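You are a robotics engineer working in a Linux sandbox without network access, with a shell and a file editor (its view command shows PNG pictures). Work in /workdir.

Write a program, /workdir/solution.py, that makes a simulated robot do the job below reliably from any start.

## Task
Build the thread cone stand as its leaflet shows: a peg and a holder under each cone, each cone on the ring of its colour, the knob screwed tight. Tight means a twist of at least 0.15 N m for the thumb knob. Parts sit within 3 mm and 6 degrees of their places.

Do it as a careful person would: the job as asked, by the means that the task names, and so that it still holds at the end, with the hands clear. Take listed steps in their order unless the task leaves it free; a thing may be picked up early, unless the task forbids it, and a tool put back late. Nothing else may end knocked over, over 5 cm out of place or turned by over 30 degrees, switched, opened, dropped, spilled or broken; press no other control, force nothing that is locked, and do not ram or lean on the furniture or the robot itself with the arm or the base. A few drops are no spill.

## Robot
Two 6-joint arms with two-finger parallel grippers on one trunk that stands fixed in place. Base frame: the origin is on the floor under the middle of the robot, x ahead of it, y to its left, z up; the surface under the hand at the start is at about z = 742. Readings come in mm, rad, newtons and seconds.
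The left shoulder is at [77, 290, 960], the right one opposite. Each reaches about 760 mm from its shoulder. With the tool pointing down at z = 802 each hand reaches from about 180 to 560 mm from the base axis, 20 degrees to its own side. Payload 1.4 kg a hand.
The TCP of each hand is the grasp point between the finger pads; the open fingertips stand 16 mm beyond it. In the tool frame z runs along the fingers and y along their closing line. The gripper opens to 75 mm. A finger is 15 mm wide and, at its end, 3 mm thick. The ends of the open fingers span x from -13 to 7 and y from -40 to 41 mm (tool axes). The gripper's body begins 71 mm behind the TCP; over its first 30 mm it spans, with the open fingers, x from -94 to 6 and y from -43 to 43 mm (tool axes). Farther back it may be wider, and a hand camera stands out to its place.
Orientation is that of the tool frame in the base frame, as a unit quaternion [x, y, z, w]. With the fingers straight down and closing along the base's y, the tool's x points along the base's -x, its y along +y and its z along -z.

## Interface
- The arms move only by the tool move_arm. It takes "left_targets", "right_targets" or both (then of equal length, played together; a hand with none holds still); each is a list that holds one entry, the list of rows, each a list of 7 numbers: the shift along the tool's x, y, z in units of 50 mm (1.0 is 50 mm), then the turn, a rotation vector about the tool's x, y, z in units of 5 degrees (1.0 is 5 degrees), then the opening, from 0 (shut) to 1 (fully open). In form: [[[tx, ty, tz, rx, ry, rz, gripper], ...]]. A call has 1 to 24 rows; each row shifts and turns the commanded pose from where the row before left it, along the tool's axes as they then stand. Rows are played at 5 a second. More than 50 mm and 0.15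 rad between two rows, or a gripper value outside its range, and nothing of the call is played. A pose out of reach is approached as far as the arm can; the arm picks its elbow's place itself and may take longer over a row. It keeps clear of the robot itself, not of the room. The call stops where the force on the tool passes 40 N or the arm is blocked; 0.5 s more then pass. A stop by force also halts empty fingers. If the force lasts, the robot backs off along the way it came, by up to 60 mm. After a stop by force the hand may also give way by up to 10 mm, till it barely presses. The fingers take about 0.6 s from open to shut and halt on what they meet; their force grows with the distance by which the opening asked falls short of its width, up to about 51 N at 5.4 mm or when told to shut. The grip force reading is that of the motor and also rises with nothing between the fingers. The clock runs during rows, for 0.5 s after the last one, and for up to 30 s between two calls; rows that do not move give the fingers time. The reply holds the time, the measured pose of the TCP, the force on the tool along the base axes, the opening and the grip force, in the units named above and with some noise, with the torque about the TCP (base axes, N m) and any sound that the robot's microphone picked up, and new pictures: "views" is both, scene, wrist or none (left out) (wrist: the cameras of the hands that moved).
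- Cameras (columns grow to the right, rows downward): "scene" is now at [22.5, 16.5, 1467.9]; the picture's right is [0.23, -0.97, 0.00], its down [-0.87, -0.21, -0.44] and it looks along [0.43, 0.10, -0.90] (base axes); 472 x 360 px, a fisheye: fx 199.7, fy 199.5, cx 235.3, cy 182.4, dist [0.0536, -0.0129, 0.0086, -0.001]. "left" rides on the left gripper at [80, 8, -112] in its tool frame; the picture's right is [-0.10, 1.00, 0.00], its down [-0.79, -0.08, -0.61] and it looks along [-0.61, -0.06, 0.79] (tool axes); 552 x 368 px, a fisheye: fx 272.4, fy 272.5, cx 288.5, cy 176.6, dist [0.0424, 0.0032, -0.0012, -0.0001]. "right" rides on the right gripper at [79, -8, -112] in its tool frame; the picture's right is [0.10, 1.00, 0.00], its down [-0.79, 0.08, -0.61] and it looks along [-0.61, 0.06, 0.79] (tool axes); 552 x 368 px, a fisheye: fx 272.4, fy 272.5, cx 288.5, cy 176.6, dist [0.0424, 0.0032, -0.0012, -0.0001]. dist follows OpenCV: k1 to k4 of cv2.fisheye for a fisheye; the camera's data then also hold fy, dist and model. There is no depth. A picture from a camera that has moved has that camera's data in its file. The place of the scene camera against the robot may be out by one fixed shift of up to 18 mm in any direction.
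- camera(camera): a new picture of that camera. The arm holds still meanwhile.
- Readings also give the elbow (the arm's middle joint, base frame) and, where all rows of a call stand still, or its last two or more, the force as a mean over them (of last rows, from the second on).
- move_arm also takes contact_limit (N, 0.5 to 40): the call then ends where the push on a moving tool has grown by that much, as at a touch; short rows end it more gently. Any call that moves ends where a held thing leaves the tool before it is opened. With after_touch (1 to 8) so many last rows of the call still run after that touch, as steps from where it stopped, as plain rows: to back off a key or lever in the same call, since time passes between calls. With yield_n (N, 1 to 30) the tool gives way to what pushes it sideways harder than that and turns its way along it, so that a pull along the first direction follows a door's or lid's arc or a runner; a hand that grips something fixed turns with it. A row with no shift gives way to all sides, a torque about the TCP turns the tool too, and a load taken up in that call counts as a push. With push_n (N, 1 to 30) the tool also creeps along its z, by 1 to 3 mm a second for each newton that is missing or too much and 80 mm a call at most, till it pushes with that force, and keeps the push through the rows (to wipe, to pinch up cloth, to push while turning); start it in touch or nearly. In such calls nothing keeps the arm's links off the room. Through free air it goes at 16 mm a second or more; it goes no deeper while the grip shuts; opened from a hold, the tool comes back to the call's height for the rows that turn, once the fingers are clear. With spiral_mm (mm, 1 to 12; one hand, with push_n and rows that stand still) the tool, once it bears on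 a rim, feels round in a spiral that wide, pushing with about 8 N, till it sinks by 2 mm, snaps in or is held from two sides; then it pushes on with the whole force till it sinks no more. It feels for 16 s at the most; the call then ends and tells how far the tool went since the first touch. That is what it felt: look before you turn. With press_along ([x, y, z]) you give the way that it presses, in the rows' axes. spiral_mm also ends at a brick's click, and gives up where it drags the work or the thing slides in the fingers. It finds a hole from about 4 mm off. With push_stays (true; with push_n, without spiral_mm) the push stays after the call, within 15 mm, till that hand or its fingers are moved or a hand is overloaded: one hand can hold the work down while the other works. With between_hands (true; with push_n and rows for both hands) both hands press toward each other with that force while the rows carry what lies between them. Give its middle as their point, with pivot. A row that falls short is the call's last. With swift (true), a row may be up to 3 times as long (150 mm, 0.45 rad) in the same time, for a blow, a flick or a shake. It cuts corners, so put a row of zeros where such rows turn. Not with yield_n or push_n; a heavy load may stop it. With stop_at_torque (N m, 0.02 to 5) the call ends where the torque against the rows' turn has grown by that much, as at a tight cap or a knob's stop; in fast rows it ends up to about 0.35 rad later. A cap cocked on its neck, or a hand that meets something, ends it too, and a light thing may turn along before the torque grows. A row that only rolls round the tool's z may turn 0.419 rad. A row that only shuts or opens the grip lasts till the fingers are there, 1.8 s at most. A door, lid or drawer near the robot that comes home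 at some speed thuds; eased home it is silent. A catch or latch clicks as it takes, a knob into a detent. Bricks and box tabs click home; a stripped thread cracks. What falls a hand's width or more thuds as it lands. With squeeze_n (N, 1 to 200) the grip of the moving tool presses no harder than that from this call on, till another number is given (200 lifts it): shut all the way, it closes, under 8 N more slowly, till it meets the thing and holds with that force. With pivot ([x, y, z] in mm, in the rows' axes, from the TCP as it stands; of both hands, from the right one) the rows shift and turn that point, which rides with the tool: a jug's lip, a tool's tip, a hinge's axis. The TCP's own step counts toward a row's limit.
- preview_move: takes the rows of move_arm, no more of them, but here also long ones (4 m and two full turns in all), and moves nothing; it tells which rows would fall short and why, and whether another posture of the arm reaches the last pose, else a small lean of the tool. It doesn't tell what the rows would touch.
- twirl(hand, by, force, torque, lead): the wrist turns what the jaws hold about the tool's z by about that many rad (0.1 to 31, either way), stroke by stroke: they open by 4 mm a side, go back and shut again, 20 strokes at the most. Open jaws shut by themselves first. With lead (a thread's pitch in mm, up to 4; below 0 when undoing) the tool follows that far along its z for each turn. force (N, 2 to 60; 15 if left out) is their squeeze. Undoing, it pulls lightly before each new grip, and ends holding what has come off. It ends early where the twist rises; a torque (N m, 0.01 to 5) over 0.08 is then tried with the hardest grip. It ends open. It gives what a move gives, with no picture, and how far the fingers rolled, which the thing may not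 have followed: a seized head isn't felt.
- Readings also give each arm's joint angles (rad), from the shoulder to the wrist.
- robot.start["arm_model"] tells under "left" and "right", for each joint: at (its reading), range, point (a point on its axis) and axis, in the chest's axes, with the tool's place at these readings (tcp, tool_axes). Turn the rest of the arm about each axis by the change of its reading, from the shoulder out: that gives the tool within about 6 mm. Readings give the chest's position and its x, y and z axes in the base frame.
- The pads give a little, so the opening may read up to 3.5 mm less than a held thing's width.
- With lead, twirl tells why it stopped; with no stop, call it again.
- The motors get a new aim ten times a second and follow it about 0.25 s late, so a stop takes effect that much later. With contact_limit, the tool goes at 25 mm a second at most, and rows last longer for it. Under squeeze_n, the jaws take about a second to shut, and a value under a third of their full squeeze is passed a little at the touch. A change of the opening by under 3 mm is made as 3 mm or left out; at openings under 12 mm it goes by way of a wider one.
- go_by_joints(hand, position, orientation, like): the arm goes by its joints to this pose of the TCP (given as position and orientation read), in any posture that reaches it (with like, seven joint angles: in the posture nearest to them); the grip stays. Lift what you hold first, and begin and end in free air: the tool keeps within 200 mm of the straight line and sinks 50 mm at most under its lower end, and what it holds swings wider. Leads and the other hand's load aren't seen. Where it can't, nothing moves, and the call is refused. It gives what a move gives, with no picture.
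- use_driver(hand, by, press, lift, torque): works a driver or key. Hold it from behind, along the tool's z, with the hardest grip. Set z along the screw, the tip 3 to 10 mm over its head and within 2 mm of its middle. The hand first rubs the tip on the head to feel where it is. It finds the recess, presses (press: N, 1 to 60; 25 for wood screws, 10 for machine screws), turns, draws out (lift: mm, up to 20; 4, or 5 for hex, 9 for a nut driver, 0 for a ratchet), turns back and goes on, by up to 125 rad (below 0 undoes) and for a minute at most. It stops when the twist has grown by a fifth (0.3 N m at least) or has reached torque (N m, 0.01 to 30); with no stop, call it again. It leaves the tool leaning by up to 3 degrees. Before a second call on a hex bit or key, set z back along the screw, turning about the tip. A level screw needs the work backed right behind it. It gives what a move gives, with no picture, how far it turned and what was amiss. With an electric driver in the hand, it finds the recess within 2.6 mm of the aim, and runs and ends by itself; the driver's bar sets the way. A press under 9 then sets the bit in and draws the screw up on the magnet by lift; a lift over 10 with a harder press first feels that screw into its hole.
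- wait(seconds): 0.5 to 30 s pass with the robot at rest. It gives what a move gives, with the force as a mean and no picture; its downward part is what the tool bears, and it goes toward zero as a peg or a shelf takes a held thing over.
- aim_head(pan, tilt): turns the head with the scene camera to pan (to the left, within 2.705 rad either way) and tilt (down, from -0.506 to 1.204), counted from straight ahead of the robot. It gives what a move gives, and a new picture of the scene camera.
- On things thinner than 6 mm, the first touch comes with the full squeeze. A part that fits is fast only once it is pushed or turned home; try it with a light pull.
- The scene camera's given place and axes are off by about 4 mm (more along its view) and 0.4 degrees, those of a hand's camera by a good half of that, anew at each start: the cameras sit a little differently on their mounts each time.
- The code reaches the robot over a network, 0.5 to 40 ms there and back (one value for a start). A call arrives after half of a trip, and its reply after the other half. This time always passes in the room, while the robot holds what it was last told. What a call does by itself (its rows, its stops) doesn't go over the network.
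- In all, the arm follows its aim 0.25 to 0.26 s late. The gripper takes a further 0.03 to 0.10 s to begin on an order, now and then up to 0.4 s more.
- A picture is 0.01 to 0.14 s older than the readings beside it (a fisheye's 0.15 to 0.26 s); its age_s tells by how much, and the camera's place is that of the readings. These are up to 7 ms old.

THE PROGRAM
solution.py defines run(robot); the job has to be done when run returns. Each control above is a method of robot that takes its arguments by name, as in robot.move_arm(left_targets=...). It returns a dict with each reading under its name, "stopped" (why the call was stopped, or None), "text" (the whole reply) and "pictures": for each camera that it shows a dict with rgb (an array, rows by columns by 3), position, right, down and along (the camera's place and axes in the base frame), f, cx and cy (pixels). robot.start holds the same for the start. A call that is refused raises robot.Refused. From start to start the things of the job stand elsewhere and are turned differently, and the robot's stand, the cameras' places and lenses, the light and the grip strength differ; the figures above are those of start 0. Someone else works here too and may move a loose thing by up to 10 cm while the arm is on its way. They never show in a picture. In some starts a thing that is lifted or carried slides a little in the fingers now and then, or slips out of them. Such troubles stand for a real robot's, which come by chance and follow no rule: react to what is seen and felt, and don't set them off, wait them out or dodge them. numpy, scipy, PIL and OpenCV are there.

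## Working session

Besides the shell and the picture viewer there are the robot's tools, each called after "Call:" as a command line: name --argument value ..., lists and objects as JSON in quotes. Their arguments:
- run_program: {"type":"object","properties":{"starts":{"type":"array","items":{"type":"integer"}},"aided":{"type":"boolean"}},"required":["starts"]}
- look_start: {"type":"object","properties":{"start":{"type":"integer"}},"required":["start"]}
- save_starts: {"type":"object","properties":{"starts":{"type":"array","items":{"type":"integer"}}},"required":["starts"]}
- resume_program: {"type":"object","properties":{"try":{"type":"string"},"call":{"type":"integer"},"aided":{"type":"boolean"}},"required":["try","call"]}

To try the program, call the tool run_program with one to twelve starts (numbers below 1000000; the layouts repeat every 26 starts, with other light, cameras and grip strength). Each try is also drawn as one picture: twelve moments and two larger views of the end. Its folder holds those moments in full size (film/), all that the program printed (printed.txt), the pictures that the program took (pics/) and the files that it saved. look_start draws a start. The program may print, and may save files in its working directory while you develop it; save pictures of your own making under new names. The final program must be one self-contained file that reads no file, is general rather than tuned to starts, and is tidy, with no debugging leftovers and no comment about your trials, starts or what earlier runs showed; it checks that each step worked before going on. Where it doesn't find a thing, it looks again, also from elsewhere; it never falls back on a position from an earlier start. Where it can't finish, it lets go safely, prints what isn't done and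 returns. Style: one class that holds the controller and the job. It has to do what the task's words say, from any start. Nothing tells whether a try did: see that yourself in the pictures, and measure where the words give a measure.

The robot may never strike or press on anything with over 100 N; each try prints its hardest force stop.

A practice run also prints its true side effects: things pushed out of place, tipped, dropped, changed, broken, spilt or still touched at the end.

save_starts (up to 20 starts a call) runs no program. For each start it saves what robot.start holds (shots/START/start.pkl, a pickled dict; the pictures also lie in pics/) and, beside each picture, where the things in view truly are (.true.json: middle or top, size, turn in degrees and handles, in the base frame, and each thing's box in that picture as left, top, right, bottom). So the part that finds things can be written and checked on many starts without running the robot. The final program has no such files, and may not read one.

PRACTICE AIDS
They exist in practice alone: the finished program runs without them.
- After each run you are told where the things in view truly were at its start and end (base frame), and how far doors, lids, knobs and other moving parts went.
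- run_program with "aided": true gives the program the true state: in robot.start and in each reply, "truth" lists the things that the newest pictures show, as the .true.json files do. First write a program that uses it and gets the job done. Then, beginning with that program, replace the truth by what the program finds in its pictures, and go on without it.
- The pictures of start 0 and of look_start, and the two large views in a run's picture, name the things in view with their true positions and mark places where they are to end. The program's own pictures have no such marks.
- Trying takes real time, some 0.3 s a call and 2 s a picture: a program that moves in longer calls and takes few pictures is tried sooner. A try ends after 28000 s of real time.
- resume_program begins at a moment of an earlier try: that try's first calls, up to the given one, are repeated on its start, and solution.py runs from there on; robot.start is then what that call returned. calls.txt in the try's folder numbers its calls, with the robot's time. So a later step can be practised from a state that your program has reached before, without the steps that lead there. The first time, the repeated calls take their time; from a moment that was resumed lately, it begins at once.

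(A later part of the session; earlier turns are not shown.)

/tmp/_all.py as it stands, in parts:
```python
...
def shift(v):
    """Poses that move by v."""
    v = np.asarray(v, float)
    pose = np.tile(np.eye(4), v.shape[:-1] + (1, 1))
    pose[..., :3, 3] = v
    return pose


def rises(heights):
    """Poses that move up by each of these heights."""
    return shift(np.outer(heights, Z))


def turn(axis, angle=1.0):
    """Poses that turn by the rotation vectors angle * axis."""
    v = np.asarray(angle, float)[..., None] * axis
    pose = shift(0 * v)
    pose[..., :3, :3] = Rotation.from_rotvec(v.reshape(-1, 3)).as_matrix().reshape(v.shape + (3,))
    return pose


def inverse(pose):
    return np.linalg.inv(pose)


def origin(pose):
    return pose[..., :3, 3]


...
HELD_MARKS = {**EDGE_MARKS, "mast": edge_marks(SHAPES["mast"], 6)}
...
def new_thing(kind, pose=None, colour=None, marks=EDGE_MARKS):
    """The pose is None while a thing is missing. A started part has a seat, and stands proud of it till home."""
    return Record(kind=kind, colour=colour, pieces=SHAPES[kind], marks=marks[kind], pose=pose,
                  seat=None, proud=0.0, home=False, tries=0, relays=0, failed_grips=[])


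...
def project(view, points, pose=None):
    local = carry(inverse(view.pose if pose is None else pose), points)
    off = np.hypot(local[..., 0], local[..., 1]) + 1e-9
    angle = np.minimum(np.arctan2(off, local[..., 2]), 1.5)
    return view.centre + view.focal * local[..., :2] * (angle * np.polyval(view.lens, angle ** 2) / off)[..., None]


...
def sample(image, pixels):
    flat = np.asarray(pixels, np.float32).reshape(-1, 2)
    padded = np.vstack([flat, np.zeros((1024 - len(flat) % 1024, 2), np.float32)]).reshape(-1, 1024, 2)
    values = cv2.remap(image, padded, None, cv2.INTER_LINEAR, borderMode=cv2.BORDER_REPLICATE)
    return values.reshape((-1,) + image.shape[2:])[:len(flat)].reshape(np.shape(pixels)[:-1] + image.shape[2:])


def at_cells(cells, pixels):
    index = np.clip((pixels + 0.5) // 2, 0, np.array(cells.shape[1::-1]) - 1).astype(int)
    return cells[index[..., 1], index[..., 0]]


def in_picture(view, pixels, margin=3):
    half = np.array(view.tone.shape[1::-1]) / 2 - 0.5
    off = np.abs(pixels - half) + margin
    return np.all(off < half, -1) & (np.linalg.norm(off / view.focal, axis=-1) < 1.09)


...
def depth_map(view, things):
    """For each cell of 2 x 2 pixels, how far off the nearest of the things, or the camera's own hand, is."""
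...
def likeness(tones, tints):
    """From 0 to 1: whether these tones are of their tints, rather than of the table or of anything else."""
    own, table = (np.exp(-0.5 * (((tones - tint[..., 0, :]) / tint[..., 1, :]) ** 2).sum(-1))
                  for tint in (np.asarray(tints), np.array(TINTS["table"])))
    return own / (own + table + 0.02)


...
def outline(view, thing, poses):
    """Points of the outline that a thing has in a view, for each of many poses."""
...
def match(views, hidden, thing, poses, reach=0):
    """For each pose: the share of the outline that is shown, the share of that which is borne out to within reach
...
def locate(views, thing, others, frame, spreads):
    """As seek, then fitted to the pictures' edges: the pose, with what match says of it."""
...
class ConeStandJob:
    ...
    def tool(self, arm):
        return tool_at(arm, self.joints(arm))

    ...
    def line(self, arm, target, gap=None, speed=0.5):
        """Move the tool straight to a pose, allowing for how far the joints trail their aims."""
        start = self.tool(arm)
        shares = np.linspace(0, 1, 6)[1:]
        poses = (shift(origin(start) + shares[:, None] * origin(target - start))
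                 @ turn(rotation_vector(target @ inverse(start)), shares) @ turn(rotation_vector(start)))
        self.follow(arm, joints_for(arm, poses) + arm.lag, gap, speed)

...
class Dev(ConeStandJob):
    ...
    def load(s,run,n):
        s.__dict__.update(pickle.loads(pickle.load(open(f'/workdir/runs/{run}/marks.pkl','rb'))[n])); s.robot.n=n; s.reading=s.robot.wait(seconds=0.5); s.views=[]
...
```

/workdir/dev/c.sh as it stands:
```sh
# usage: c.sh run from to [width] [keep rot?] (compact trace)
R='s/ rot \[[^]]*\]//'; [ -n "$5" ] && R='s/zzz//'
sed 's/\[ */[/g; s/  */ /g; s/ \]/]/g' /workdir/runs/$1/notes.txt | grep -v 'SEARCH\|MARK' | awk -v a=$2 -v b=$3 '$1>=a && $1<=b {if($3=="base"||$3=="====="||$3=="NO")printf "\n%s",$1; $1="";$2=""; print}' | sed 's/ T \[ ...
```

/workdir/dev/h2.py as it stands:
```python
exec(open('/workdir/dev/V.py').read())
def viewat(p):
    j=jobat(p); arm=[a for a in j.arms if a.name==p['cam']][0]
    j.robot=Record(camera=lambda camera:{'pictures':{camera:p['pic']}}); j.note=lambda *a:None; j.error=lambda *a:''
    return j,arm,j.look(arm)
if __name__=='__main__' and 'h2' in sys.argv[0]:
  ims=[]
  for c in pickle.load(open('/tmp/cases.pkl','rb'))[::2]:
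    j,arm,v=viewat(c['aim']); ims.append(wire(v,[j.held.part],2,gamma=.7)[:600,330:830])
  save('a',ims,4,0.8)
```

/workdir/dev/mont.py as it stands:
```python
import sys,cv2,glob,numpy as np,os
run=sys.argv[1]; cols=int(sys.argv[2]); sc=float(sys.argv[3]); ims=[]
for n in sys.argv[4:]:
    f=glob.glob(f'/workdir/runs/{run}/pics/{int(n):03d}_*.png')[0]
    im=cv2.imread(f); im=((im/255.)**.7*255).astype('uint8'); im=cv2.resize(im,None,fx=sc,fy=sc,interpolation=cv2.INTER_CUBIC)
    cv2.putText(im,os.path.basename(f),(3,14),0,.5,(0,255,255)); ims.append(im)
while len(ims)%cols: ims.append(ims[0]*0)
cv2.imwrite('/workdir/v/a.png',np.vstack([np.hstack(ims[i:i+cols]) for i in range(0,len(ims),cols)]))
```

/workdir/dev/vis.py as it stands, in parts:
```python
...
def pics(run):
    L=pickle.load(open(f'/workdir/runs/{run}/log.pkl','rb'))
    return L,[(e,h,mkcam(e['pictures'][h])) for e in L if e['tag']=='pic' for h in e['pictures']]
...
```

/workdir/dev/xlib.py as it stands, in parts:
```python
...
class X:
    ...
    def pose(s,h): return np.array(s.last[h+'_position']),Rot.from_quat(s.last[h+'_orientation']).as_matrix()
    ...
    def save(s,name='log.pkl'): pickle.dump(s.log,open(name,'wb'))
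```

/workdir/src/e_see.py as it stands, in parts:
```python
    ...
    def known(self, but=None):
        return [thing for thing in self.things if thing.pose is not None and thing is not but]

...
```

```bash
cd /workdir; ls runs/054_start155/pics | grep png | sed -n 36,56p | tr '\n' ' '; python dev/mont.py 054_start155 3 0.85 182 184 186 192 194 200 207 339 341; sh dev/c.sh 054_start155 184 193
```

```text
120_left.png 137_left.png 139_left.png 141_left.png 147_left.png 149_left.png 166_left.png 168_left.png 170_left.png 176_left.png 178_left.png 202_left.png 204_left.png 206_left.png 213_left.png 215_left.png 217_left.png 224_left.png 226_left.png 232_left.png 240_left.png  SLID [15.7 33.1 27.7]; hold [-0.4 0.2 -10.3] [-0.1 0.2 -0.1] 0.72 1.00 err [2.3 -1.3 27.1] tilt 0.6/1 -> [1.6 -1.4 16.8] tilt 0.7/1 gap 17.10; bring mast 31.70 [1 0.2 -0]; hold [-0.8 -0.2 0.8] [0.2 0.4 -0.2] 0.65 1.00 err [1.4 -2 16.8] tilt 0.8/1 -> [0.2 -2.2 17.6] tilt 1.2/1 gap 17.10;
186 base 0.46 0.40 [2.1 -1.2 0.2] [-0 0 0.1]; MISSED; SLID [33.6 31.7 42.7]; hold [-3.1 0.1 -4.9] [0.2 -45.4 0.1] 0.80 1.00 err [-2.6 -1.3 18.3] tilt 1/1 -> [38.7 6.4 31.1] tilt 44.6/1 gap 17.10; bring mast 28.99 [-0.2 1 0];Traceback (most recent call last):
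  File "/workdir/dev/mont.py", line 4, in <module>
    f=glob.glob(f'/workdir/runs/{run}/pics/{int(n):03d}_*.png')[0]
      ~~~~~~~~~~~~~~~~~~~~~~~~~~~~~~~~~~~~~~~~~~~~~~~~~~~~~~~~~^^^
IndexError: list index out of range
```

View /workdir/v/a.png

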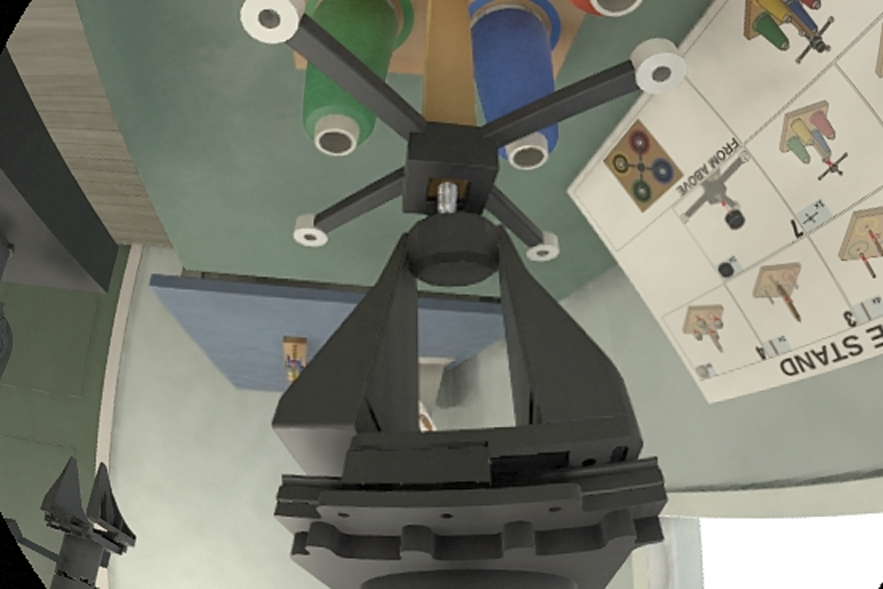

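```bash
cd /workdir; cat src/c_vision.py
```

```text
# ---------------------------------------------------------------------------------------------------- seeing

# How each ring differs from the wood round it, in log(red / green) and log(green / blue).
RING_HUES = {"blue": (-0.74, -1.0), "green": (-0.85, 0.15), "red": (0.85, -0.39), "yellow": (-0.14, 0.83)}


def camera_pose(picture):
    axes = Rotation.from_matrix(np.array([picture["right"], picture["down"], picture["along"]], float).T)
    return shift(picture["position"]) @ turn(axes.as_rotvec())


def new_view(picture, pose, hands=()):
    """A picture with its lens and pose; tone holds log(red / green), log(green / blue) and log brightness."""
    rgb = cv2.GaussianBlur(picture["rgb"].astype(np.float32), (0, 0), 0.6)
    mix = np.array([[1, -1, 0], [0, 1, -1], [1 / 3, 1 / 3, 1 / 3]], np.float32).T
    view = Record(pose=pose, colours=rgb @ mix, tone=np.log(rgb + 8) @ mix, layers={}, hands=list(hands),
                  focal=np.array([picture["f"], picture["fy"]]), centre=np.array([picture["cx"], picture["cy"]]),
                  lens=np.r_[picture["dist"][::-1], 1])
    view.rgb = picture["rgb"]  #dbg
    view.cells = rays(view, np.mgrid[0.5:rgb.shape[1]:2, 0.5:rgb.shape[0]:2].T)
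    return view


def project(view, points, pose=None):
    local = carry(inverse(view.pose if pose is None else pose), points)
    off = np.hypot(local[..., 0], local[..., 1]) + 1e-9
    angle = np.minimum(np.arctan2(off, local[..., 2]), 1.5)
    return view.centre + view.focal * local[..., :2] * (angle * np.polyval(view.lens, angle ** 2) / off)[..., None]


def rays(view, pixels):
    flat = (np.asarray(pixels, float) - view.centre) / view.focal
    angle = bent = np.linalg.norm(flat, axis=-1) + 1e-9
    for _ in range(6):
        angle = bent / np.polyval(view.lens, angle ** 2)
    local = np.concatenate([flat * (np.sin(angle) / bent)[..., None], np.cos(angle)[..., None]], -1)
    return local @ view.pose[:3, :3].T


def sample(image, pixels):
    flat = np.asarray(pixels, np.float32).reshape(-1, 2)
    padded = np.vstack([flat, np.zeros((1024 - len(flat) % 1024, 2), np.float32)]).reshape(-1, 1024, 2)
    values = cv2.remap(image, padded, None, cv2.INTER_LINEAR, borderMode=cv2.BORDER_REPLICATE)
    return values.reshape((-1,) + image.shape[2:])[:len(flat)].reshape(np.shape(pixels)[:-1] + image.shape[2:])


def at_cells(cells, pixels):
    index = np.clip((pixels + 0.5) // 2, 0, np.array(cells.shape[1::-1]) - 1).astype(int)
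    return cells[index[..., 1], index[..., 0]]


def in_picture(view, pixels, margin=3):
    half = np.array(view.tone.shape[1::-1]) / 2 - 0.5
    off = np.abs(pixels - half) + margin
    return np.all(off < half, -1) & (np.linalg.norm(off / view.focal, axis=-1) < 1.09)


def ring_marks(count=48):
    """Points along the middle of the base's rings, the outward direction there, and what to weigh the tone by."""
    outward = turn(Z, np.arange(count) * 2 * np.pi / count)[:, :3, 0]
    points = np.vstack([np.r_[at, BASE_TOP] + RING_RADIUS * outward for at in RINGS.values()])
    hues = np.repeat([(*RING_HUES[colour], 0) for colour in RINGS], count, 0)
    return points, np.tile(outward, (len(RINGS), 1)), hues / (hues ** 2).sum(1, keepdims=True)


def ring_scores(view, cameras):
    """How well the rings show, for each of many camera poses in the base's frame."""
    points, outward, hues = (marks[::3] for marks in ring_marks())
    pixels = project(view, np.vstack([points, points - 6.5 * outward, points + 6.5 * outward]), cameras)
    pixels = pixels.reshape(len(cameras), 3, -1, 2)
    strength = (sample(view.tone, pixels) * hues).sum(-1)
    return (np.clip(strength[:, 0] - strength[:, 1:].max(1), 0, 0.7) * in_picture(view, pixels[:, 0])).mean(1)


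def turned_to_rings(view, pose):
    """Of the four poses that give the base the same outline, the one that puts each ring's colour in its place."""
    poses, (points, _, hues) = pose @ turn(Z, np.arange(4) * np.pi / 2), ring_marks()
    return poses[(sample(view.tone, project(view, points, inverse(poses) @ view.pose)) * hues).sum((1, 2)).argmax()]


def solve(misfit, start, **options):
    """The unknowns, near the start, with the least misfit."""
    return start + least_squares(lambda step: misfit(start + step), 0 * start, **options).x


def fit_rings(view, camera, expected, spreads):
    """Refine a camera's pose in the base's frame from the rings. Returns it with the share of the rings seen.

    It is taken to differ from the expected pose by a nudge of about spreads.
    """
    points, outward, hues = ring_marks()
    for reach in (7, 3, 2):
        steps = np.arange(-reach - 7, reach + 7.01, 0.25)
        pixels = project(view, points[:, None] + steps[:, None] * outward[:, None], camera[None])
        strength = (sample(view.tone, pixels) * hues[:, None]).sum(-1)
        smooth = uniform_filter1d(strength, 17, axis=1)
        ridge = smooth[:, 24:-24] - np.maximum(smooth[:, :-48], smooth[:, 48:])
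        window = ridge.argmax(1)[:, None] + np.arange(49)
        profile = np.take_along_axis(strength, window, 1)
        before, after = profile[:, :5].mean(1), profile[:, -5:].mean(1)
        seen = (ridge.max(1) > 0.4) & in_picture(view, pixels).all(1) & (np.abs(before - after) < 0.3)
        if seen.sum() < 12:
            return camera, 0.0
        profile = profile - np.linspace(before, after, 49).T
        weight = np.clip(profile / np.maximum(profile.max(1, keepdims=True), 1e-3) - 0.25, 1e-6, 0.5)
        found = project(view, points + np.average(steps[window], 1, weight)[:, None] * outward, camera)[seen]
        along = unit(project(view, points + np.cross(Z, outward), camera) - project(view, points, camera))[seen]
        across = along[:, ::-1] * [-1, 1]

        def misfit(x):
            gaps = project(view, points[seen], nudge(x * spreads) @ expected) - found
            return np.r_[0.5 * x, (gaps * across).sum(1)]

        so_far = camera @ inverse(expected)
        start = np.r_[origin(so_far), np.degrees(rotation_vector(so_far))] / spreads
        x = solve(misfit, start, loss="cauchy", f_scale=0.5)
        camera = nudge(x * spreads) @ expected
    return camera, (np.abs(misfit(x)[6:]) < 0.7).sum() / len(points)


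def nudge(x):
    """A small motion: three shifts in mm, then three turns in degrees."""
    return shift(x[..., :3]) @ turn(np.radians(x[..., 3:]))


def grid(*axes):
    return np.stack(np.meshgrid(*axes, indexing="ij"), -1).reshape(-1, len(axes))


def depths(eye, sights, things):
    """How far off each line of sight meets one of the things; endless where it meets none."""
    result = np.full(sights.shape[:-1], np.inf)
    for thing in things:
        start, ways = carry(inverse(thing.pose), eye), sights @ thing.pose[:3, :3]
        for piece in thing.pieces:
            away = piece.corners.mean(0) - start
            beside = away @ away - ((piece.corners - start - away) ** 2).sum(1).max()
            near = ways @ away >= (np.sqrt(beside) if beside > 0 else -np.inf)
            toward = piece.faces[:, :3] @ ways[near].T + 1e-9
            meets = -(piece.faces @ np.r_[start, 1])[:, None] / toward
            enter, leave = np.where(toward < 0, meets, 0).max(0), np.where(toward > 0, meets, np.inf).min(0)
            result[near] = np.minimum(result[near], np.where(enter < leave, enter, np.inf))
    return result


def depth_map(view, things):
    """For each cell of 2 x 2 pixels, how far off the nearest of the things, or the camera's own hand, is."""
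    things = things + view.hands
    keys = [(thing.kind, thing.pose.tobytes()) for thing in things]
    view.layers.update({key: depths(origin(view.pose), view.cells, [thing])
                        for key, thing in zip(keys, things) if key not in view.layers})
    return np.min([view.layers[key] for key in keys], 0)


def on_level(view, height):
    """Where each cell's line of sight comes down to a height."""
    return origin(view.pose) + view.cells * (height - view.pose[2, 3]) / np.minimum(view.cells[..., 2:], -1e-3)


# What things look like against the table's top: the middle of their tone, and its spread.
TINTS = {
    "table": ((0, 0, -0.1), (0.035, 0.035, 0.25)),
    "white": ((0.15, -0.05, 0.4), (0.06, 0.07, 0.33)),
    "black": ((0.11, -0.09, -0.9), (0.07, 0.08, 0.36)),
    "shadow": ((0.17, -0.02, -0.6), (0.1, 0.12, 0.5)),
    "wood": ((0.37, 0.25, 0.0), (0.07, 0.1, 0.4)),
    "dowel": ((0.45, 0.35, -0.2), (0.1, 0.15, 0.4)),
    "brown": ((0.32, 0.07, -0.55), (0.07, 0.08, 0.35)),
    "blue": ((-0.19, -0.56, -0.45), (0.12, 0.15, 0.4)),
    "green": ((-0.36, 0.29, -0.5), (0.12, 0.12, 0.4)),
    "red": ((0.98, -0.06, -0.55), (0.22, 0.18, 0.4)),
    "yellow": ((0.31, 0.89, -0.15), (0.11, 0.2, 0.4)),
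}
HAND_SHADE = (-15, 0, -20)  # round this point in the tool's frame, things look much darker
HOLE_DARK = 0.35  # the knob's hole is at least this much darker than its face
SURE, FOUND, GONE = 0.8, 0.45, 0.3  # shares of a thing's outline that are borne out


def likeness(tones, tints):
    """From 0 to 1: whether these tones are of their tints, rather than of the table or of anything else."""
    own, table = (np.exp(-0.5 * (((tones - tint[..., 0, :]) / tint[..., 1, :]) ** 2).sum(-1))
                  for tint in (np.asarray(tints), np.array(TINTS["table"])))
    return own / (own + table + 0.02)


def tints_of(thing):
    return [thing.colour if piece.tint == "thread" else piece.tint for piece in thing.pieces]


def blob_shares(cells):
    """For each cell that is set, a weight that gives all blobs of some size the same in sum."""
    _, labels, stats, _ = cv2.connectedComponentsWithStats(cells.astype(np.uint8))
    inward = np.minimum(cv2.distanceTransform(cells.astype(np.uint8), cv2.DIST_L2, 3)[cells], 4) ** 2
    return inward / np.bincount(labels[cells], inward)[labels[cells]] * np.minimum(stats[labels[cells], 4] / 30, 1) ** 2


def outline(view, thing, poses):
    """Points of the outline that a thing has in a view, for each of many poses."""
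    points, steps, sides, weights, pieces = thing.marks
    eye = origin(view.pose)
    facing = np.moveaxis(sides @ (inverse(poses) @ np.r_[eye, 1]).T, -1, 0) > 0
    which, mark = np.nonzero(facing[..., 0] != facing[..., 1])
    points = np.einsum("nij,nj->ni", poses[which, :3, :3], points[mark]) + origin(poses)[which]
    steps, bulges = (np.einsum("nij,nj->ni", poses[which, :3, :3], v[mark]) for v in (steps, sides[..., :3].sum(1)))
    outward = np.cross(steps, unit(points - eye))
    away = np.linalg.norm(points - eye, axis=1)
    tints = np.array([TINTS[tint or "table"] for tint in tints_of(thing)])[pieces[mark]]
    for hand in view.hands:
        shade = np.exp(-(np.linalg.norm(points - carry(hand.pose, HAND_SHADE), axis=1) / 45) ** 4)
        tints[:, 1] *= 1 + shade[:, None] * [1.5, 1.5, 3]
    return Record(which=which, points=points, away=away, pixel=away / view.focal[0], piece=pieces[mark],
                  length=np.linalg.norm(outward, axis=1), outward=unit(outward * (outward * bulges).sum(1)[:, None]),
                  tints=tints, weight=weights[mark],
                  depth=np.array([piece.half.min() for piece in thing.pieces])[pieces[mark]])


def match(views, hidden, thing, poses, reach=0):
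    """For each pose: the share of the outline that is shown, the share of that which is borne out to within reach
    (score), and the evidence that all of it gives for this pose against the others.

    hidden holds each view's depth map of all the other things. Near views count for more than far ones.
    """
    sums = []
    for view, others in zip(views, hidden):
        line = outline(view, thing, poses)
        wide = np.maximum(reach, 1.5 * line.pixel)
        inner = project(view, line.points - np.minimum(wide, line.depth)[:, None] * line.outward)
        outer = project(view, line.points + wide[:, None] * line.outward)
        shown = in_picture(view, outer)
        shown &= np.minimum(at_cells(others, inner), at_cells(others, outer)) > line.away - 4 - 2 * wide
        inside, outside = sample(view.tone, inner), sample(view.tone, outer)
        contrast = (((inside - outside) / [0.13, 0.13, 0.35]) ** 2).sum(1)
        borne_out = likeness(inside, line.tints) * np.minimum(contrast, 1)
        weight = line.weight * line.length / line.pixel / line.pixel.mean()
        sums.append([np.bincount(line.which, share * weight, len(poses)) for share in (1, shown, shown * borne_out)])
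    whole, in_sight, borne_out = np.swapaxes(sums, 0, 1)
    return Record(score=borne_out.sum(0) / (0.9 * in_sight.sum(0) + 0.1 * whole.max(0)),
                  shown=(in_sight / whole).max(0),
                  evidence=(borne_out - GONE * in_sight).sum(0) / (in_sight.sum(0) + 0.1 * whole.max(0)).mean())


def likely_poses(views, hidden, thing, rest, spots, spin, random):
    """The few places, at or near the spots and turned by up to spin, at which a thing at rest suits the views best."""
    tried = np.c_[spots, random.uniform(-spin, spin, len(spots))]
    for spread in (1.2, 0.7, 0):
        poses = shift(tried[:, :3]) @ turn(Z, tried[:, 3]) @ rest
        scores, best = match(views, hidden, thing, poses, 0.7 * leeway(thing)).score, []
        while len(best) < (20 if spread else 4) and scores.max() > 0.15:
            best.append(scores.argmax())
            scores[np.linalg.norm((tried - tried[best[-1]]) * [1, 1, 0, 50 * spread], axis=1) < 3 * leeway(thing)] = 0
        if not best or not spread:
            return poses[best]
        steps = random.normal(size=(15, len(best), 4)) * spread * [leeway(thing), leeway(thing), 0, 0.2]
        tried = np.vstack([tried[best], *(tried[best] + steps)])


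def find_edges(view, thing, pose, others, reach):
    """Outline points with an edge within reach (pixels), the planes through eye and edge, and their weights."""
    line, eye = outline(view, thing, pose[None]), origin(view.pose)
    steps = np.arange(-reach - 2, reach + 2.01, 0.25)
    crossings = line.points[:, None] + np.outer(line.pixel, steps)[..., None] * line.outward[:, None]
    pixels = project(view, crossings, view.pose[None])
    beside = [unit(line.points + k * line.pixel[:, None] * line.outward - eye) for k in (1, 3, -2)]
    shown = np.array([piece.flat for piece in thing.pieces])[line.piece]
    shown |= np.isinf(depths(eye, beside[0], [Record(pose=pose, pieces=thing.pieces)]))
    shown &= in_picture(view, pixels).all(1)
    shown &= depths(eye, np.array(beside), others).min(0) > line.away - 2 - 6 * line.pixel
    colours = sample(view.colours, pixels)
    slope = np.linalg.norm(colours[:, 10:-6] - colours[:, 6:-10], axis=-1)
    alike = likeness(sample(view.tone, pixels), line.tints[:, None])
    merit = np.sqrt(slope) * (0.1 + alike[:, :-16]) * (1.5 - alike[:, 16:]) * (1 - 0.3 * (steps[8:-8] / reach) ** 2)
    peaks = (slope >= np.roll(slope, 1, 1)) & (slope >= np.roll(slope, -1, 1))
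    peaks[:, [0, -1]] = False
    best = (merit * peaks).argmax(1)
    top = slope[np.arange(len(best)), best]
    weight = np.maximum(slope - 0.7 * top[:, None], 1e-9) * (np.abs(np.arange(slope.shape[1]) - best[:, None]) <= 5)
    offset = np.average(np.broadcast_to(steps[8:-8], slope.shape), 1, weight) * line.pixel
    keep = shown & (best > 0)
    sights = unit(line.points + offset[:, None] * line.outward - eye)
    normals = unit(line.outward - sights * (line.outward * sights).sum(1)[:, None])
    trust = np.sqrt(line.weight * np.minimum(line.length / line.pixel, 6) / 6) * np.minimum(top / 6, 1)
    return carry(inverse(pose), line.points[keep]), (normals / line.pixel[:, None])[keep], trust[keep]


def nudged(thing, frame, x):
    """A thing's pose after nudges that are given in a frame."""
    return frame @ nudge(x) @ inverse(frame) @ thing.pose


def seek(views, hidden, thing, frame, spreads):
    """The nudge, about spreads wide, with which a thing's outline suits the views best."""
    random, tried, scale = np.random.default_rng(0), np.zeros((1, 6)), 1.0
    while True:
        reach, count = 0.7 * scale * spreads[:3].max(), 120 if scale < 1 else 400
        tried = np.vstack([tried, random.choice(tried, count) + random.normal(size=(count, 6)) * scale * spreads])
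        scores = match(views, hidden, thing, nudged(thing, frame, tried), reach).evidence
        scores -= 0.004 * ((tried / (spreads + 1e-9)) ** 2).sum(1)
        tried, scale = tried[np.argsort(-scores)[:12]], 0.65 * scale
        if reach < 1:
            return tried[0]


def locate(views, thing, others, frame, spreads):
    """As seek, then fitted to the pictures' edges: the pose, with what match says of it."""
    hidden, spreads = [depth_map(view, others) for view in views], np.asarray(spreads, float)

    def posed(y):
        return nudged(thing, frame, y[:6] * spreads)

    def misfit(y):
        """The last of the unknowns is how much all edges seem to lie outward."""
        gaps = np.concatenate([trust * (((carry(posed(y), points) - origin(view.pose)) * normals).sum(1) + 0.3 * y[6])
                               for view, (points, normals, trust) in zip(views, edges)])
        return np.r_[y, np.sign(gaps) * np.sqrt(np.log1p((gaps / 0.6) ** 2))]

    y = np.r_[seek(views, hidden, thing, frame, spreads) / (spreads + 1e-9), 0]
    for reach in (4, 2.5, 2):
        edges = [find_edges(view, thing, posed(y), others + view.hands, reach) for view in views]
        y = solve(misfit, y, max_nfev=10)
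    found = match(views, hidden, thing, posed(y)[None], 2.0)
    return Record(pose=posed(y), score=found.score[0], shown=found.shown[0])


def hole_depth(view, part):
    """How much darker the upper end of a standing part is in its middle than round that."""
    circles = np.multiply.outer([1, 3, 7], turn(Z, np.arange(12) * np.pi / 6)[:, :3, 0])
    light = sample(view.tone, project(view, middle(part) + KINDS[part.kind].height / 2 * Z + circles))[..., 2]
    return np.median(light[-1]) - light[:-1].min()


def fit_arm(arm, readings, cameras, target):
    """What an arm's readings are off by, from where its camera was at these joint readings, looking at a target."""
    spreads = np.array([0.5, 0.5, 0.5, 3, 1.5, 2.5, 15, 15, 15, 0.3, 1, 0.7, 2.5, 2.5, 3, 0.25, 0.25, 0.25, 3, 3, 3])
    targets, bent = carry(inverse(cameras), [target]), np.array([q + sag(arm, q) for q in readings])

    def model(x):
        x = x * spreads
        offsets = np.radians(x[:6])
        undone = origin(tool_at(arm, POINTING_DOWN) - tool_at(arm, POINTING_DOWN + offsets))
        return Record(side=arm.side, offsets=offsets, drift=undone + x[18:], root=arm.given.root @ nudge(x[6:12]),
                      mount=arm.given.mount @ nudge(x[12:18]))

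    def misfit(x):
        tried = model(x)
        errors = inverse(cameras) @ tool_at(tried, bent + misread(tried, readings)) @ tried.mount
        return np.r_[x, (carry(errors, targets) - targets).ravel() / 0.55,
                     np.degrees(rotation_vector(errors)).ravel() / 0.12]

    x = solve(misfit, 0 * spreads, loss="soft_l1", f_scale=2)
    return model(x), np.sqrt(np.mean(misfit(x)[len(spreads):] ** 2))
```

```bash
cd /workdir; cat dev/L.py; cat dev/s10.py | head -40; cat > dev/mp.py <<'E'
import sys,cv2,glob,numpy as np,pickle
run=sys.argv[1]; cols=int(sys.argv[2]); sc=float(sys.argv[3]); ims=[]
P={}
for f in glob.glob(f'/workdir/runs/{run}/pics*.pkl'):
    for p in pickle.load(open(f,'rb')): P[p['n']]=p
for n in sys.argv[4:]:
    im=P[int(n)]['pic']['rgb'][...,::-1]; im=((im/255.)**.7*255).astype('uint8'); im=cv2.resize(im,None,fx=sc,fy=sc,interpolation=cv2.INTER_CUBIC)
    cv2.putText(im,n,(3,14),0,.5,(0,255,255)); ims.append(im)
while len(ims)%cols: ims.append(ims[0]*0)
cv2.imwrite('/workdir/v/a.png',np.vstack([np.hstack(ims[i:i+cols]) for i in range(0,len(ims),cols)]))
E
python dev/mp.py 054_start155 3 0.85 182 184 186 192 194 200 207 339 341
```

```text
import sys,os,time,pickle,glob
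os.environ.setdefault('OMP_NUM_THREADS','1')
_src=''.join(open(f).read() for f in sorted(glob.glob('/workdir/src/[a-f]_*.py')))+open('/workdir/dev/aided.py').read()
open('/tmp/_all.py','w').write(_src); exec(compile(_src,'/tmp/_all.py','exec'))
def pics(run): return [p for f in sorted(glob.glob(f'/workdir/runs/{run}/pics*.pkl')) for p in pickle.load(open(f,'rb'))]
def jobat(p):
    j=ConeStandJob.__new__(ConeStandJob); j.__dict__.update(pickle.loads(p['state'])); j.reading=p['reading']; j.note=lambda *a:print(*a)
    for a in j.arms: a.drift=getattr(a,'drift',np.zeros(3))
    for t in j.things: t.pieces=SHAPES[t.kind]; t.marks=EDGE_MARKS[t.kind]
    return j
def save(name,ims,cols=3,sc=1.0):
    ims=[cv2.resize(np.ascontiguousarray(i),None,fx=sc,fy=sc,interpolation=cv2.INTER_CUBIC if sc>=1 else cv2.INTER_AREA) for i in ims]
    h=max(i.shape[0] for i in ims); w=max(i.shape[1] for i in ims); M=np.zeros(((len(ims)+cols-1)//cols*h,cols*w,3),np.uint8)
    for k,i in enumerate(ims): M[k//cols*h:k//cols*h+i.shape[0],k%cols*w:k%cols*w+i.shape[1]]=i
    cv2.imwrite(f'/workdir/v/{name}.png',M[...,::-1])
exec(open('/workdir/dev/h2.py').read())
seen=set()
for d in sorted(glob.glob('/workdir/runs/05[1-3]*')):
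    run=os.path.basename(d); L=open(d+'/notes.txt').read().split('\n'); ns={}; after=False
    for l in L:
        w=l.split()
        if '=====' in l: tag=' '.join(w[3:8] if w[3]=='FINISH' else w[3:7]); after=False
        if ' eased ' in l: after=True
        if 'NO BASE' in l and 'cone' in tag and after and (run,tag) not in seen: ns[int(w[0])]=(tag,w[-1]); seen.add((run,tag))
    for p in pics(run):
        if p['n'] not in ns: continue
        j,arm,v=viewat(p); tool=origin(j.tool(arm)); part=min(j.fitted('cone'),key=lambda t:np.linalg.norm((origin(t.pose)-tool)[:2]))
        o=[]; j.note=lambda *a:o.extend(np.round(a[1:],2)); j.follow=lambda arm,path,gap=None:o.append(len(path)); j.look=lambda arm:None
        t=time.time(); j.look_with_rings(arm,part,v); print(run[9:],*ns[p['n']],j.rings_in_sight(v,v.pose).round(2),'->',*o,round(time.time()-t,1))
```

View /workdir/v/a.png

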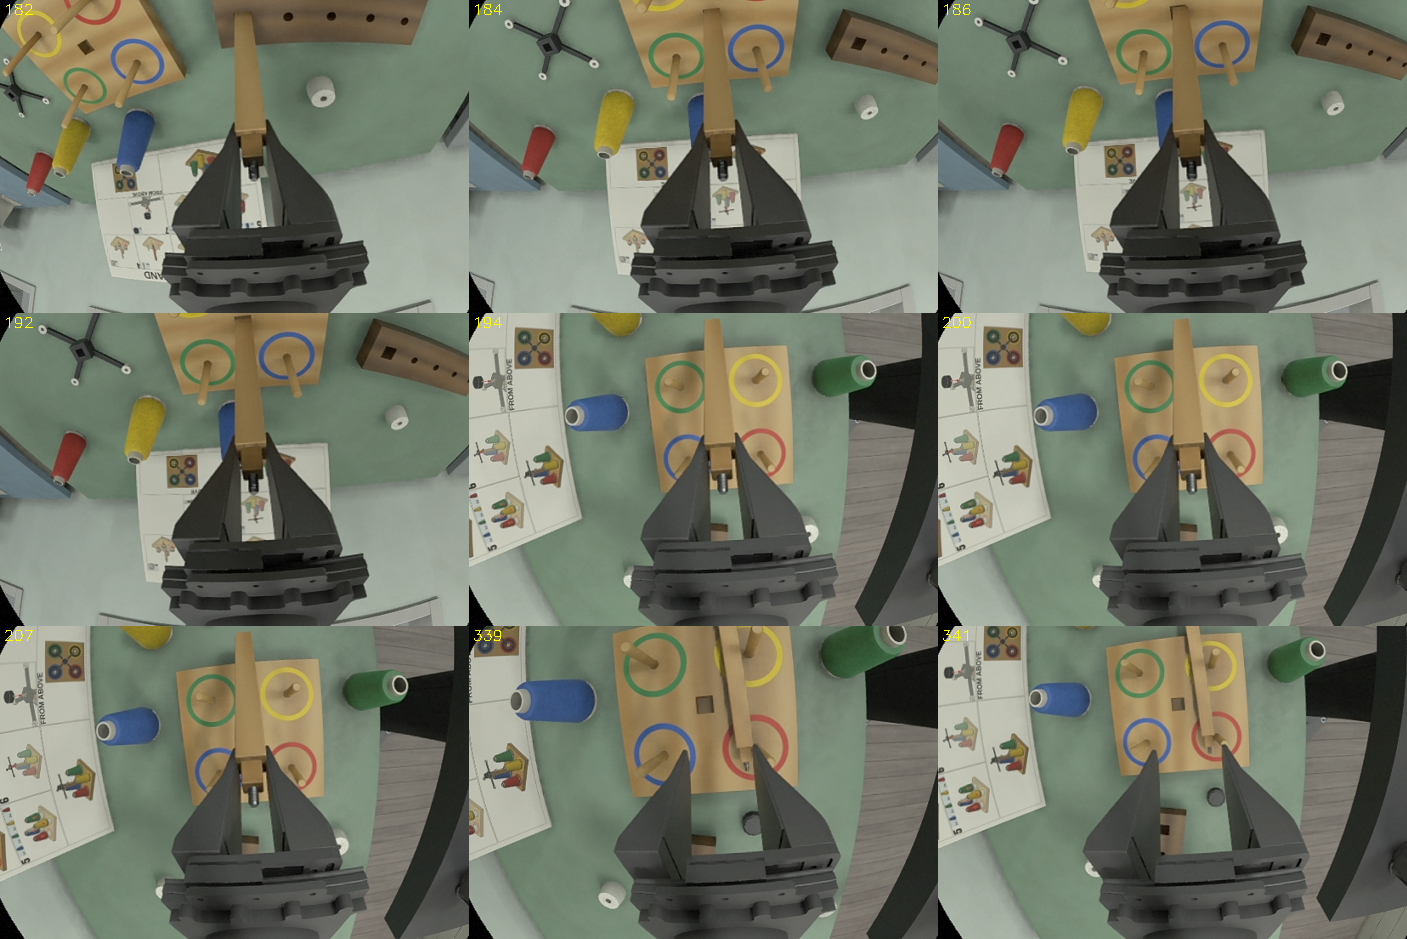

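```bash
cd /workdir; cat dev/h2.py; cat > dev/u1.py <<'E'
exec(open('/workdir/dev/h2.py').read())
ims=[]
for p in pics('054_start155'):
    if p['n'] not in (182,184,186,192): continue
    j,arm,v=viewat(p); part=j.held.part; part.pose=j.tool(arm)@inverse(j.held.grip)
    th=new_thing('mast',part.pose,None,HELD_MARKS); hidden=[depth_map(v,j.known(part))]
    zs=np.arange(0,45,1.5)
    print(p['n'],(match([v],hidden,th,rises(-zs)@part.pose,2.5).evidence*100).round().astype(int).tolist())
    pads=j.tool(arm)@turn(Y,np.arctan2(*inverse(j.held.grip)[[0,2],2]))
    for z in (0,10,27):
        th.pose=shift(-z*Z)@part.pose; f=locate([v],th,j.known(part),pads,[1,0.5,1.5,0.2,1,0.3])
        print('  ',z,origin(f.pose-part.pose),f.score,match([v],hidden,th,f.pose[None],1.5).evidence*100)
        if p['n'] in(182,184):
            im=cv2.resize(((v.rgb/255.)**.7*255).astype('uint8'),None,fx=3,fy=3,interpolation=cv2.INTER_CUBIC); line=outline(v,th,f.pose[None])
            wide=np.maximum(1.5,1.5*line.pixel); inner=project(v,line.points-np.minimum(wide,line.depth)[:,None]*line.outward); outer=project(v,line.points+wide[:,None]*line.outward)
            shown=in_picture(v,outer)&(np.minimum(at_cells(hidden[0],inner),at_cells(hidden[0],outer))>line.away-4-2*wide)
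            i,o=sample(v.tone,inner),sample(v.tone,outer); b=likeness(i,line.tints)*np.minimum((((i-o)/[.13,.13,.35])**2).sum(1),1)
            for q,s,bb in zip(project(v,line.points),shown,b): cv2.circle(im,tuple((q*3+1).round().astype(int).tolist()),2,(int(255*(1-bb)),int(255*bb),0) if s else (0,0,255),-1)
            ims.append(im[:700,770:1000])
save('a',ims,6)
E
python dev/u1.py
```

```text
exec(open('/workdir/dev/V.py').read())
def viewat(p):
    j=jobat(p); arm=[a for a in j.arms if a.name==p['cam']][0]
    j.robot=Record(camera=lambda camera:{'pictures':{camera:p['pic']}}); j.note=lambda *a:None; j.error=lambda *a:''
    return j,arm,j.look(arm)
if __name__=='__main__' and 'h2' in sys.argv[0]:
  ims=[]
  for c in pickle.load(open('/tmp/cases.pkl','rb'))[::2]:
    j,arm,v=viewat(c['aim']); ims.append(wire(v,[j.held.part],2,gamma=.7)[:600,330:830])
  save('a',ims,4,0.8)
182 [41, 40, 42, 44, 45, 46, 49, 42, 40, 41, 43, 42, 43, 44, 44, 45, 44, 42, 52, 46, 48, 49, 47, 49, 45, 46, 46, 46, 33, 31]
   0 [-1.8 -0.   0.9] 0.6774567678575465 [31.9]
   10 [  4.   -0.5 -12.2] 0.7312588388026722 [37.1]
   27 [  0.4  -0.6 -29.4] 0.8425804580827607 [50.3]
184 [36, 30, 27, 42, 44, 42, 46, 45, 42, 44, 44, 47, 42, 33, 34, 31, 33, 34, 44, 37, 43, 41, 39, 41, 39, 39, 38, 33, 25, 22]
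   0 [ 1.1  0.1 -2. ] 0.5306665042279635 [16.9]
   10 [-0.7 -0.5 -9.5] 0.7105185589190761 [33.]
   27 [ -0.6  -0.6 -29.2] 0.8080192700392277 [44.3]
186 [24, 31, 32, 31, 33, 37, 38, 42, 45, 45, 42, 47, 45, 46, 34, 32, 31, 32, 42, 38, 42, 41, 38, 41, 39, 39, 39, 37, 24, 22]
   0 [-0.8 -0.2 -4.2] 0.5717760932044145 [22.5]
   10 [ -3.1  -0.4 -10.4] 0.6947223518546941 [33.9]
   27 [ -0.9  -0.4 -29.2] 0.8082316364905264 [43.5]
192 [22, 29, 32, 31, 26, 37, 35, 38, 45, 44, 48, 46, 45, 43, 39, 36, 34, 30, 43, 42, 40, 42, 39, 41, 40, 40, 40, 33, 25, 23]
   0 [-0.5  0.3 -4.2] 0.5622148335171548 [21.1]
   10 [ 1.5  0.5 -9.4] 0.5928910322399209 [26.5]
   27 [ -1.5  -0.4 -29. ] 0.7553635560031986 [42.7]
```

View /workdir/v/a.png

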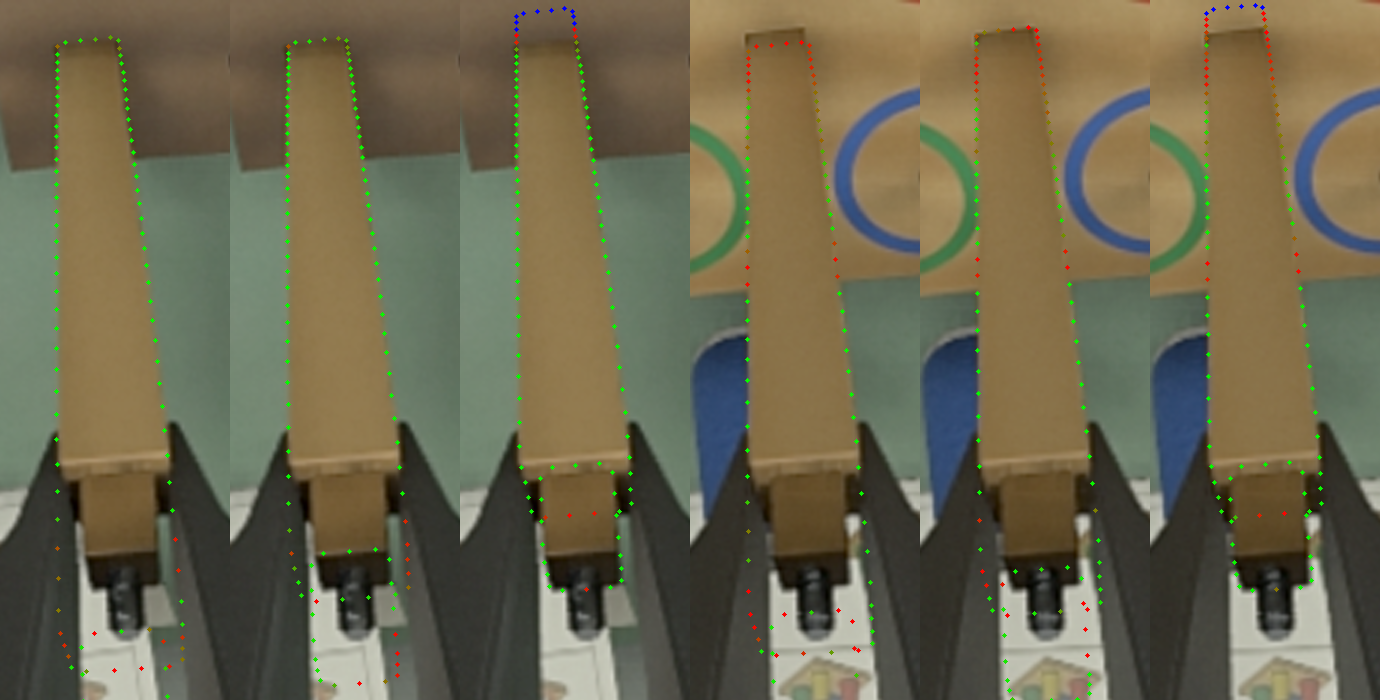

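```bash
cd /workdir; cat dev/h1.py; echo ------; cat dev/h6.py; echo ------; cat dev/h7.py; nproc; free -g | head -2; ls -d runs/*/ | wc -l; ls runs/*/pics0.pkl | cut -d/ -f2 | cut -c1-3 | uniq -c | tr '\n' ' '; ls -la /tmp/*.pkl
```

```text
exec(open('/workdir/dev/V.py').read())
import re
ims=[]; cases=[]
for s in (11,30,31,32,34,36):
    P={p['n']:p for p in pics(f'026_start{s}')}
    L=open(f'/workdir/runs/026_start{s}/notes.txt').read().split('\n')
    for i,l in enumerate(L):
        if '=====' in l:
            tilt=l.split()[5]; ns=[int(x.split()[0]) for x in L[i:] if ' hold ' in x][:2]; ni=[int(x.split()[0]) for x in L[i:] if ' inspect ' in x][0]
            cases.append(dict(s=s,tilt=tilt,insp=P[ni],lift=P[ns[0]],aim=P[ns[1]]))
pickle.dump(cases,open('/tmp/cases.pkl','wb'))
------
exec(open('/workdir/dev/h2.py').read())
ims=[]
for s in (57,60,64):
    P=pics(f'027_start{s}'); k=[i for i,p in enumerate(P) if (h:=jobat(p).held) and h.part.kind=='knob'][0]
    for p in P[k-1:k+3]:
        j,arm,v=viewat(p); th=[t for t in j.things if t.kind=='knob'][0]
        im=wire(v,[th],3,gamma=.5); ims.append(crop(im,project(v,middle(th))*3-[0,30],190))
save('a',ims,4,1)
------
exec(open('/workdir/dev/h2.py').read())
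ims=[]
def crops(run,kind,cond,n=4,r=30):
    c=[]
    for p in pics(run):
        if p['cam']=='scene': continue
        T=[t for t in p['truth'] if tkind(t)==kind and cond(t)]; B=[t for t in p['truth'] if tkind(t)=='base']
        if not T or not B: continue
        j=jobat(p); arm=[a for a in j.arms if a.name==p['cam']][0]; cam=j.tool(arm)@arm.mount
        for t in T:
            P=carry(j.base.pose@inverse(tpose(B[0])),t['centre'])+(95*Z if kind=='mast' else 0); c.append((np.linalg.norm(P-origin(cam)),p['n'],P,p,cam))
    c.sort(key=lambda x:x[0]); k=0
    for d,_,P,p,cam in c:
        v=new_view(p['pic'],cam); u=project(v,P)
        if not in_picture(v,u,20): continue
        R=int(r*272/d); ims.append(cv2.resize(crop((255*(v.rgb/255.)**.55).astype(np.uint8),u,R),(300,300),interpolation=cv2.INTER_CUBIC)); k+=1
        if k==n: break
if 'h7' in sys.argv[0]:
  crops('027_start60','knob',lambda t:t['tilt']>100,5)
  crops('027_start64','knob',lambda t:t['tilt']>80,5)
  crops('027_start57','mast',lambda t:True,5,22)
  crops('027_start53','mast',lambda t:True,5,22)
  save('a',ims,5,1)
2
               total        used        free      shared  buff/cache   available
Mem:               3           0           3           0           0           3
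156
      7 023       1 024       8 028       2 030       1 039       4 044       4 047       2 048       1 050       5 051       1 052       1 053       4 054 -rw-r--r-- 1 agent agent 30901566 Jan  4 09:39 /tmp/aims.pkl
-rw-r--r-- 1 agent agent    31341 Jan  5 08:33 /tmp/est0.pkl
-rw-r--r-- 1 agent agent    27871 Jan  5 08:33 /tmp/est1.pkl
-rw-r--r-- 1 agent agent 12251999 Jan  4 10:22 /tmp/fixed.pkl
-rw-r--r-- 1 agent agent  1804099 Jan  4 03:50 /tmp/log.pkl
-rw-r--r-- 1 agent agent    21194 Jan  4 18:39 /tmp/off.pkl
-rw-r--r-- 1 agent agent   105719 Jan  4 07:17 /tmp/sights.pkl
-rw-r--r-- 1 agent agent 12929438 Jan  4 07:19 /tmp/tones.pkl
```

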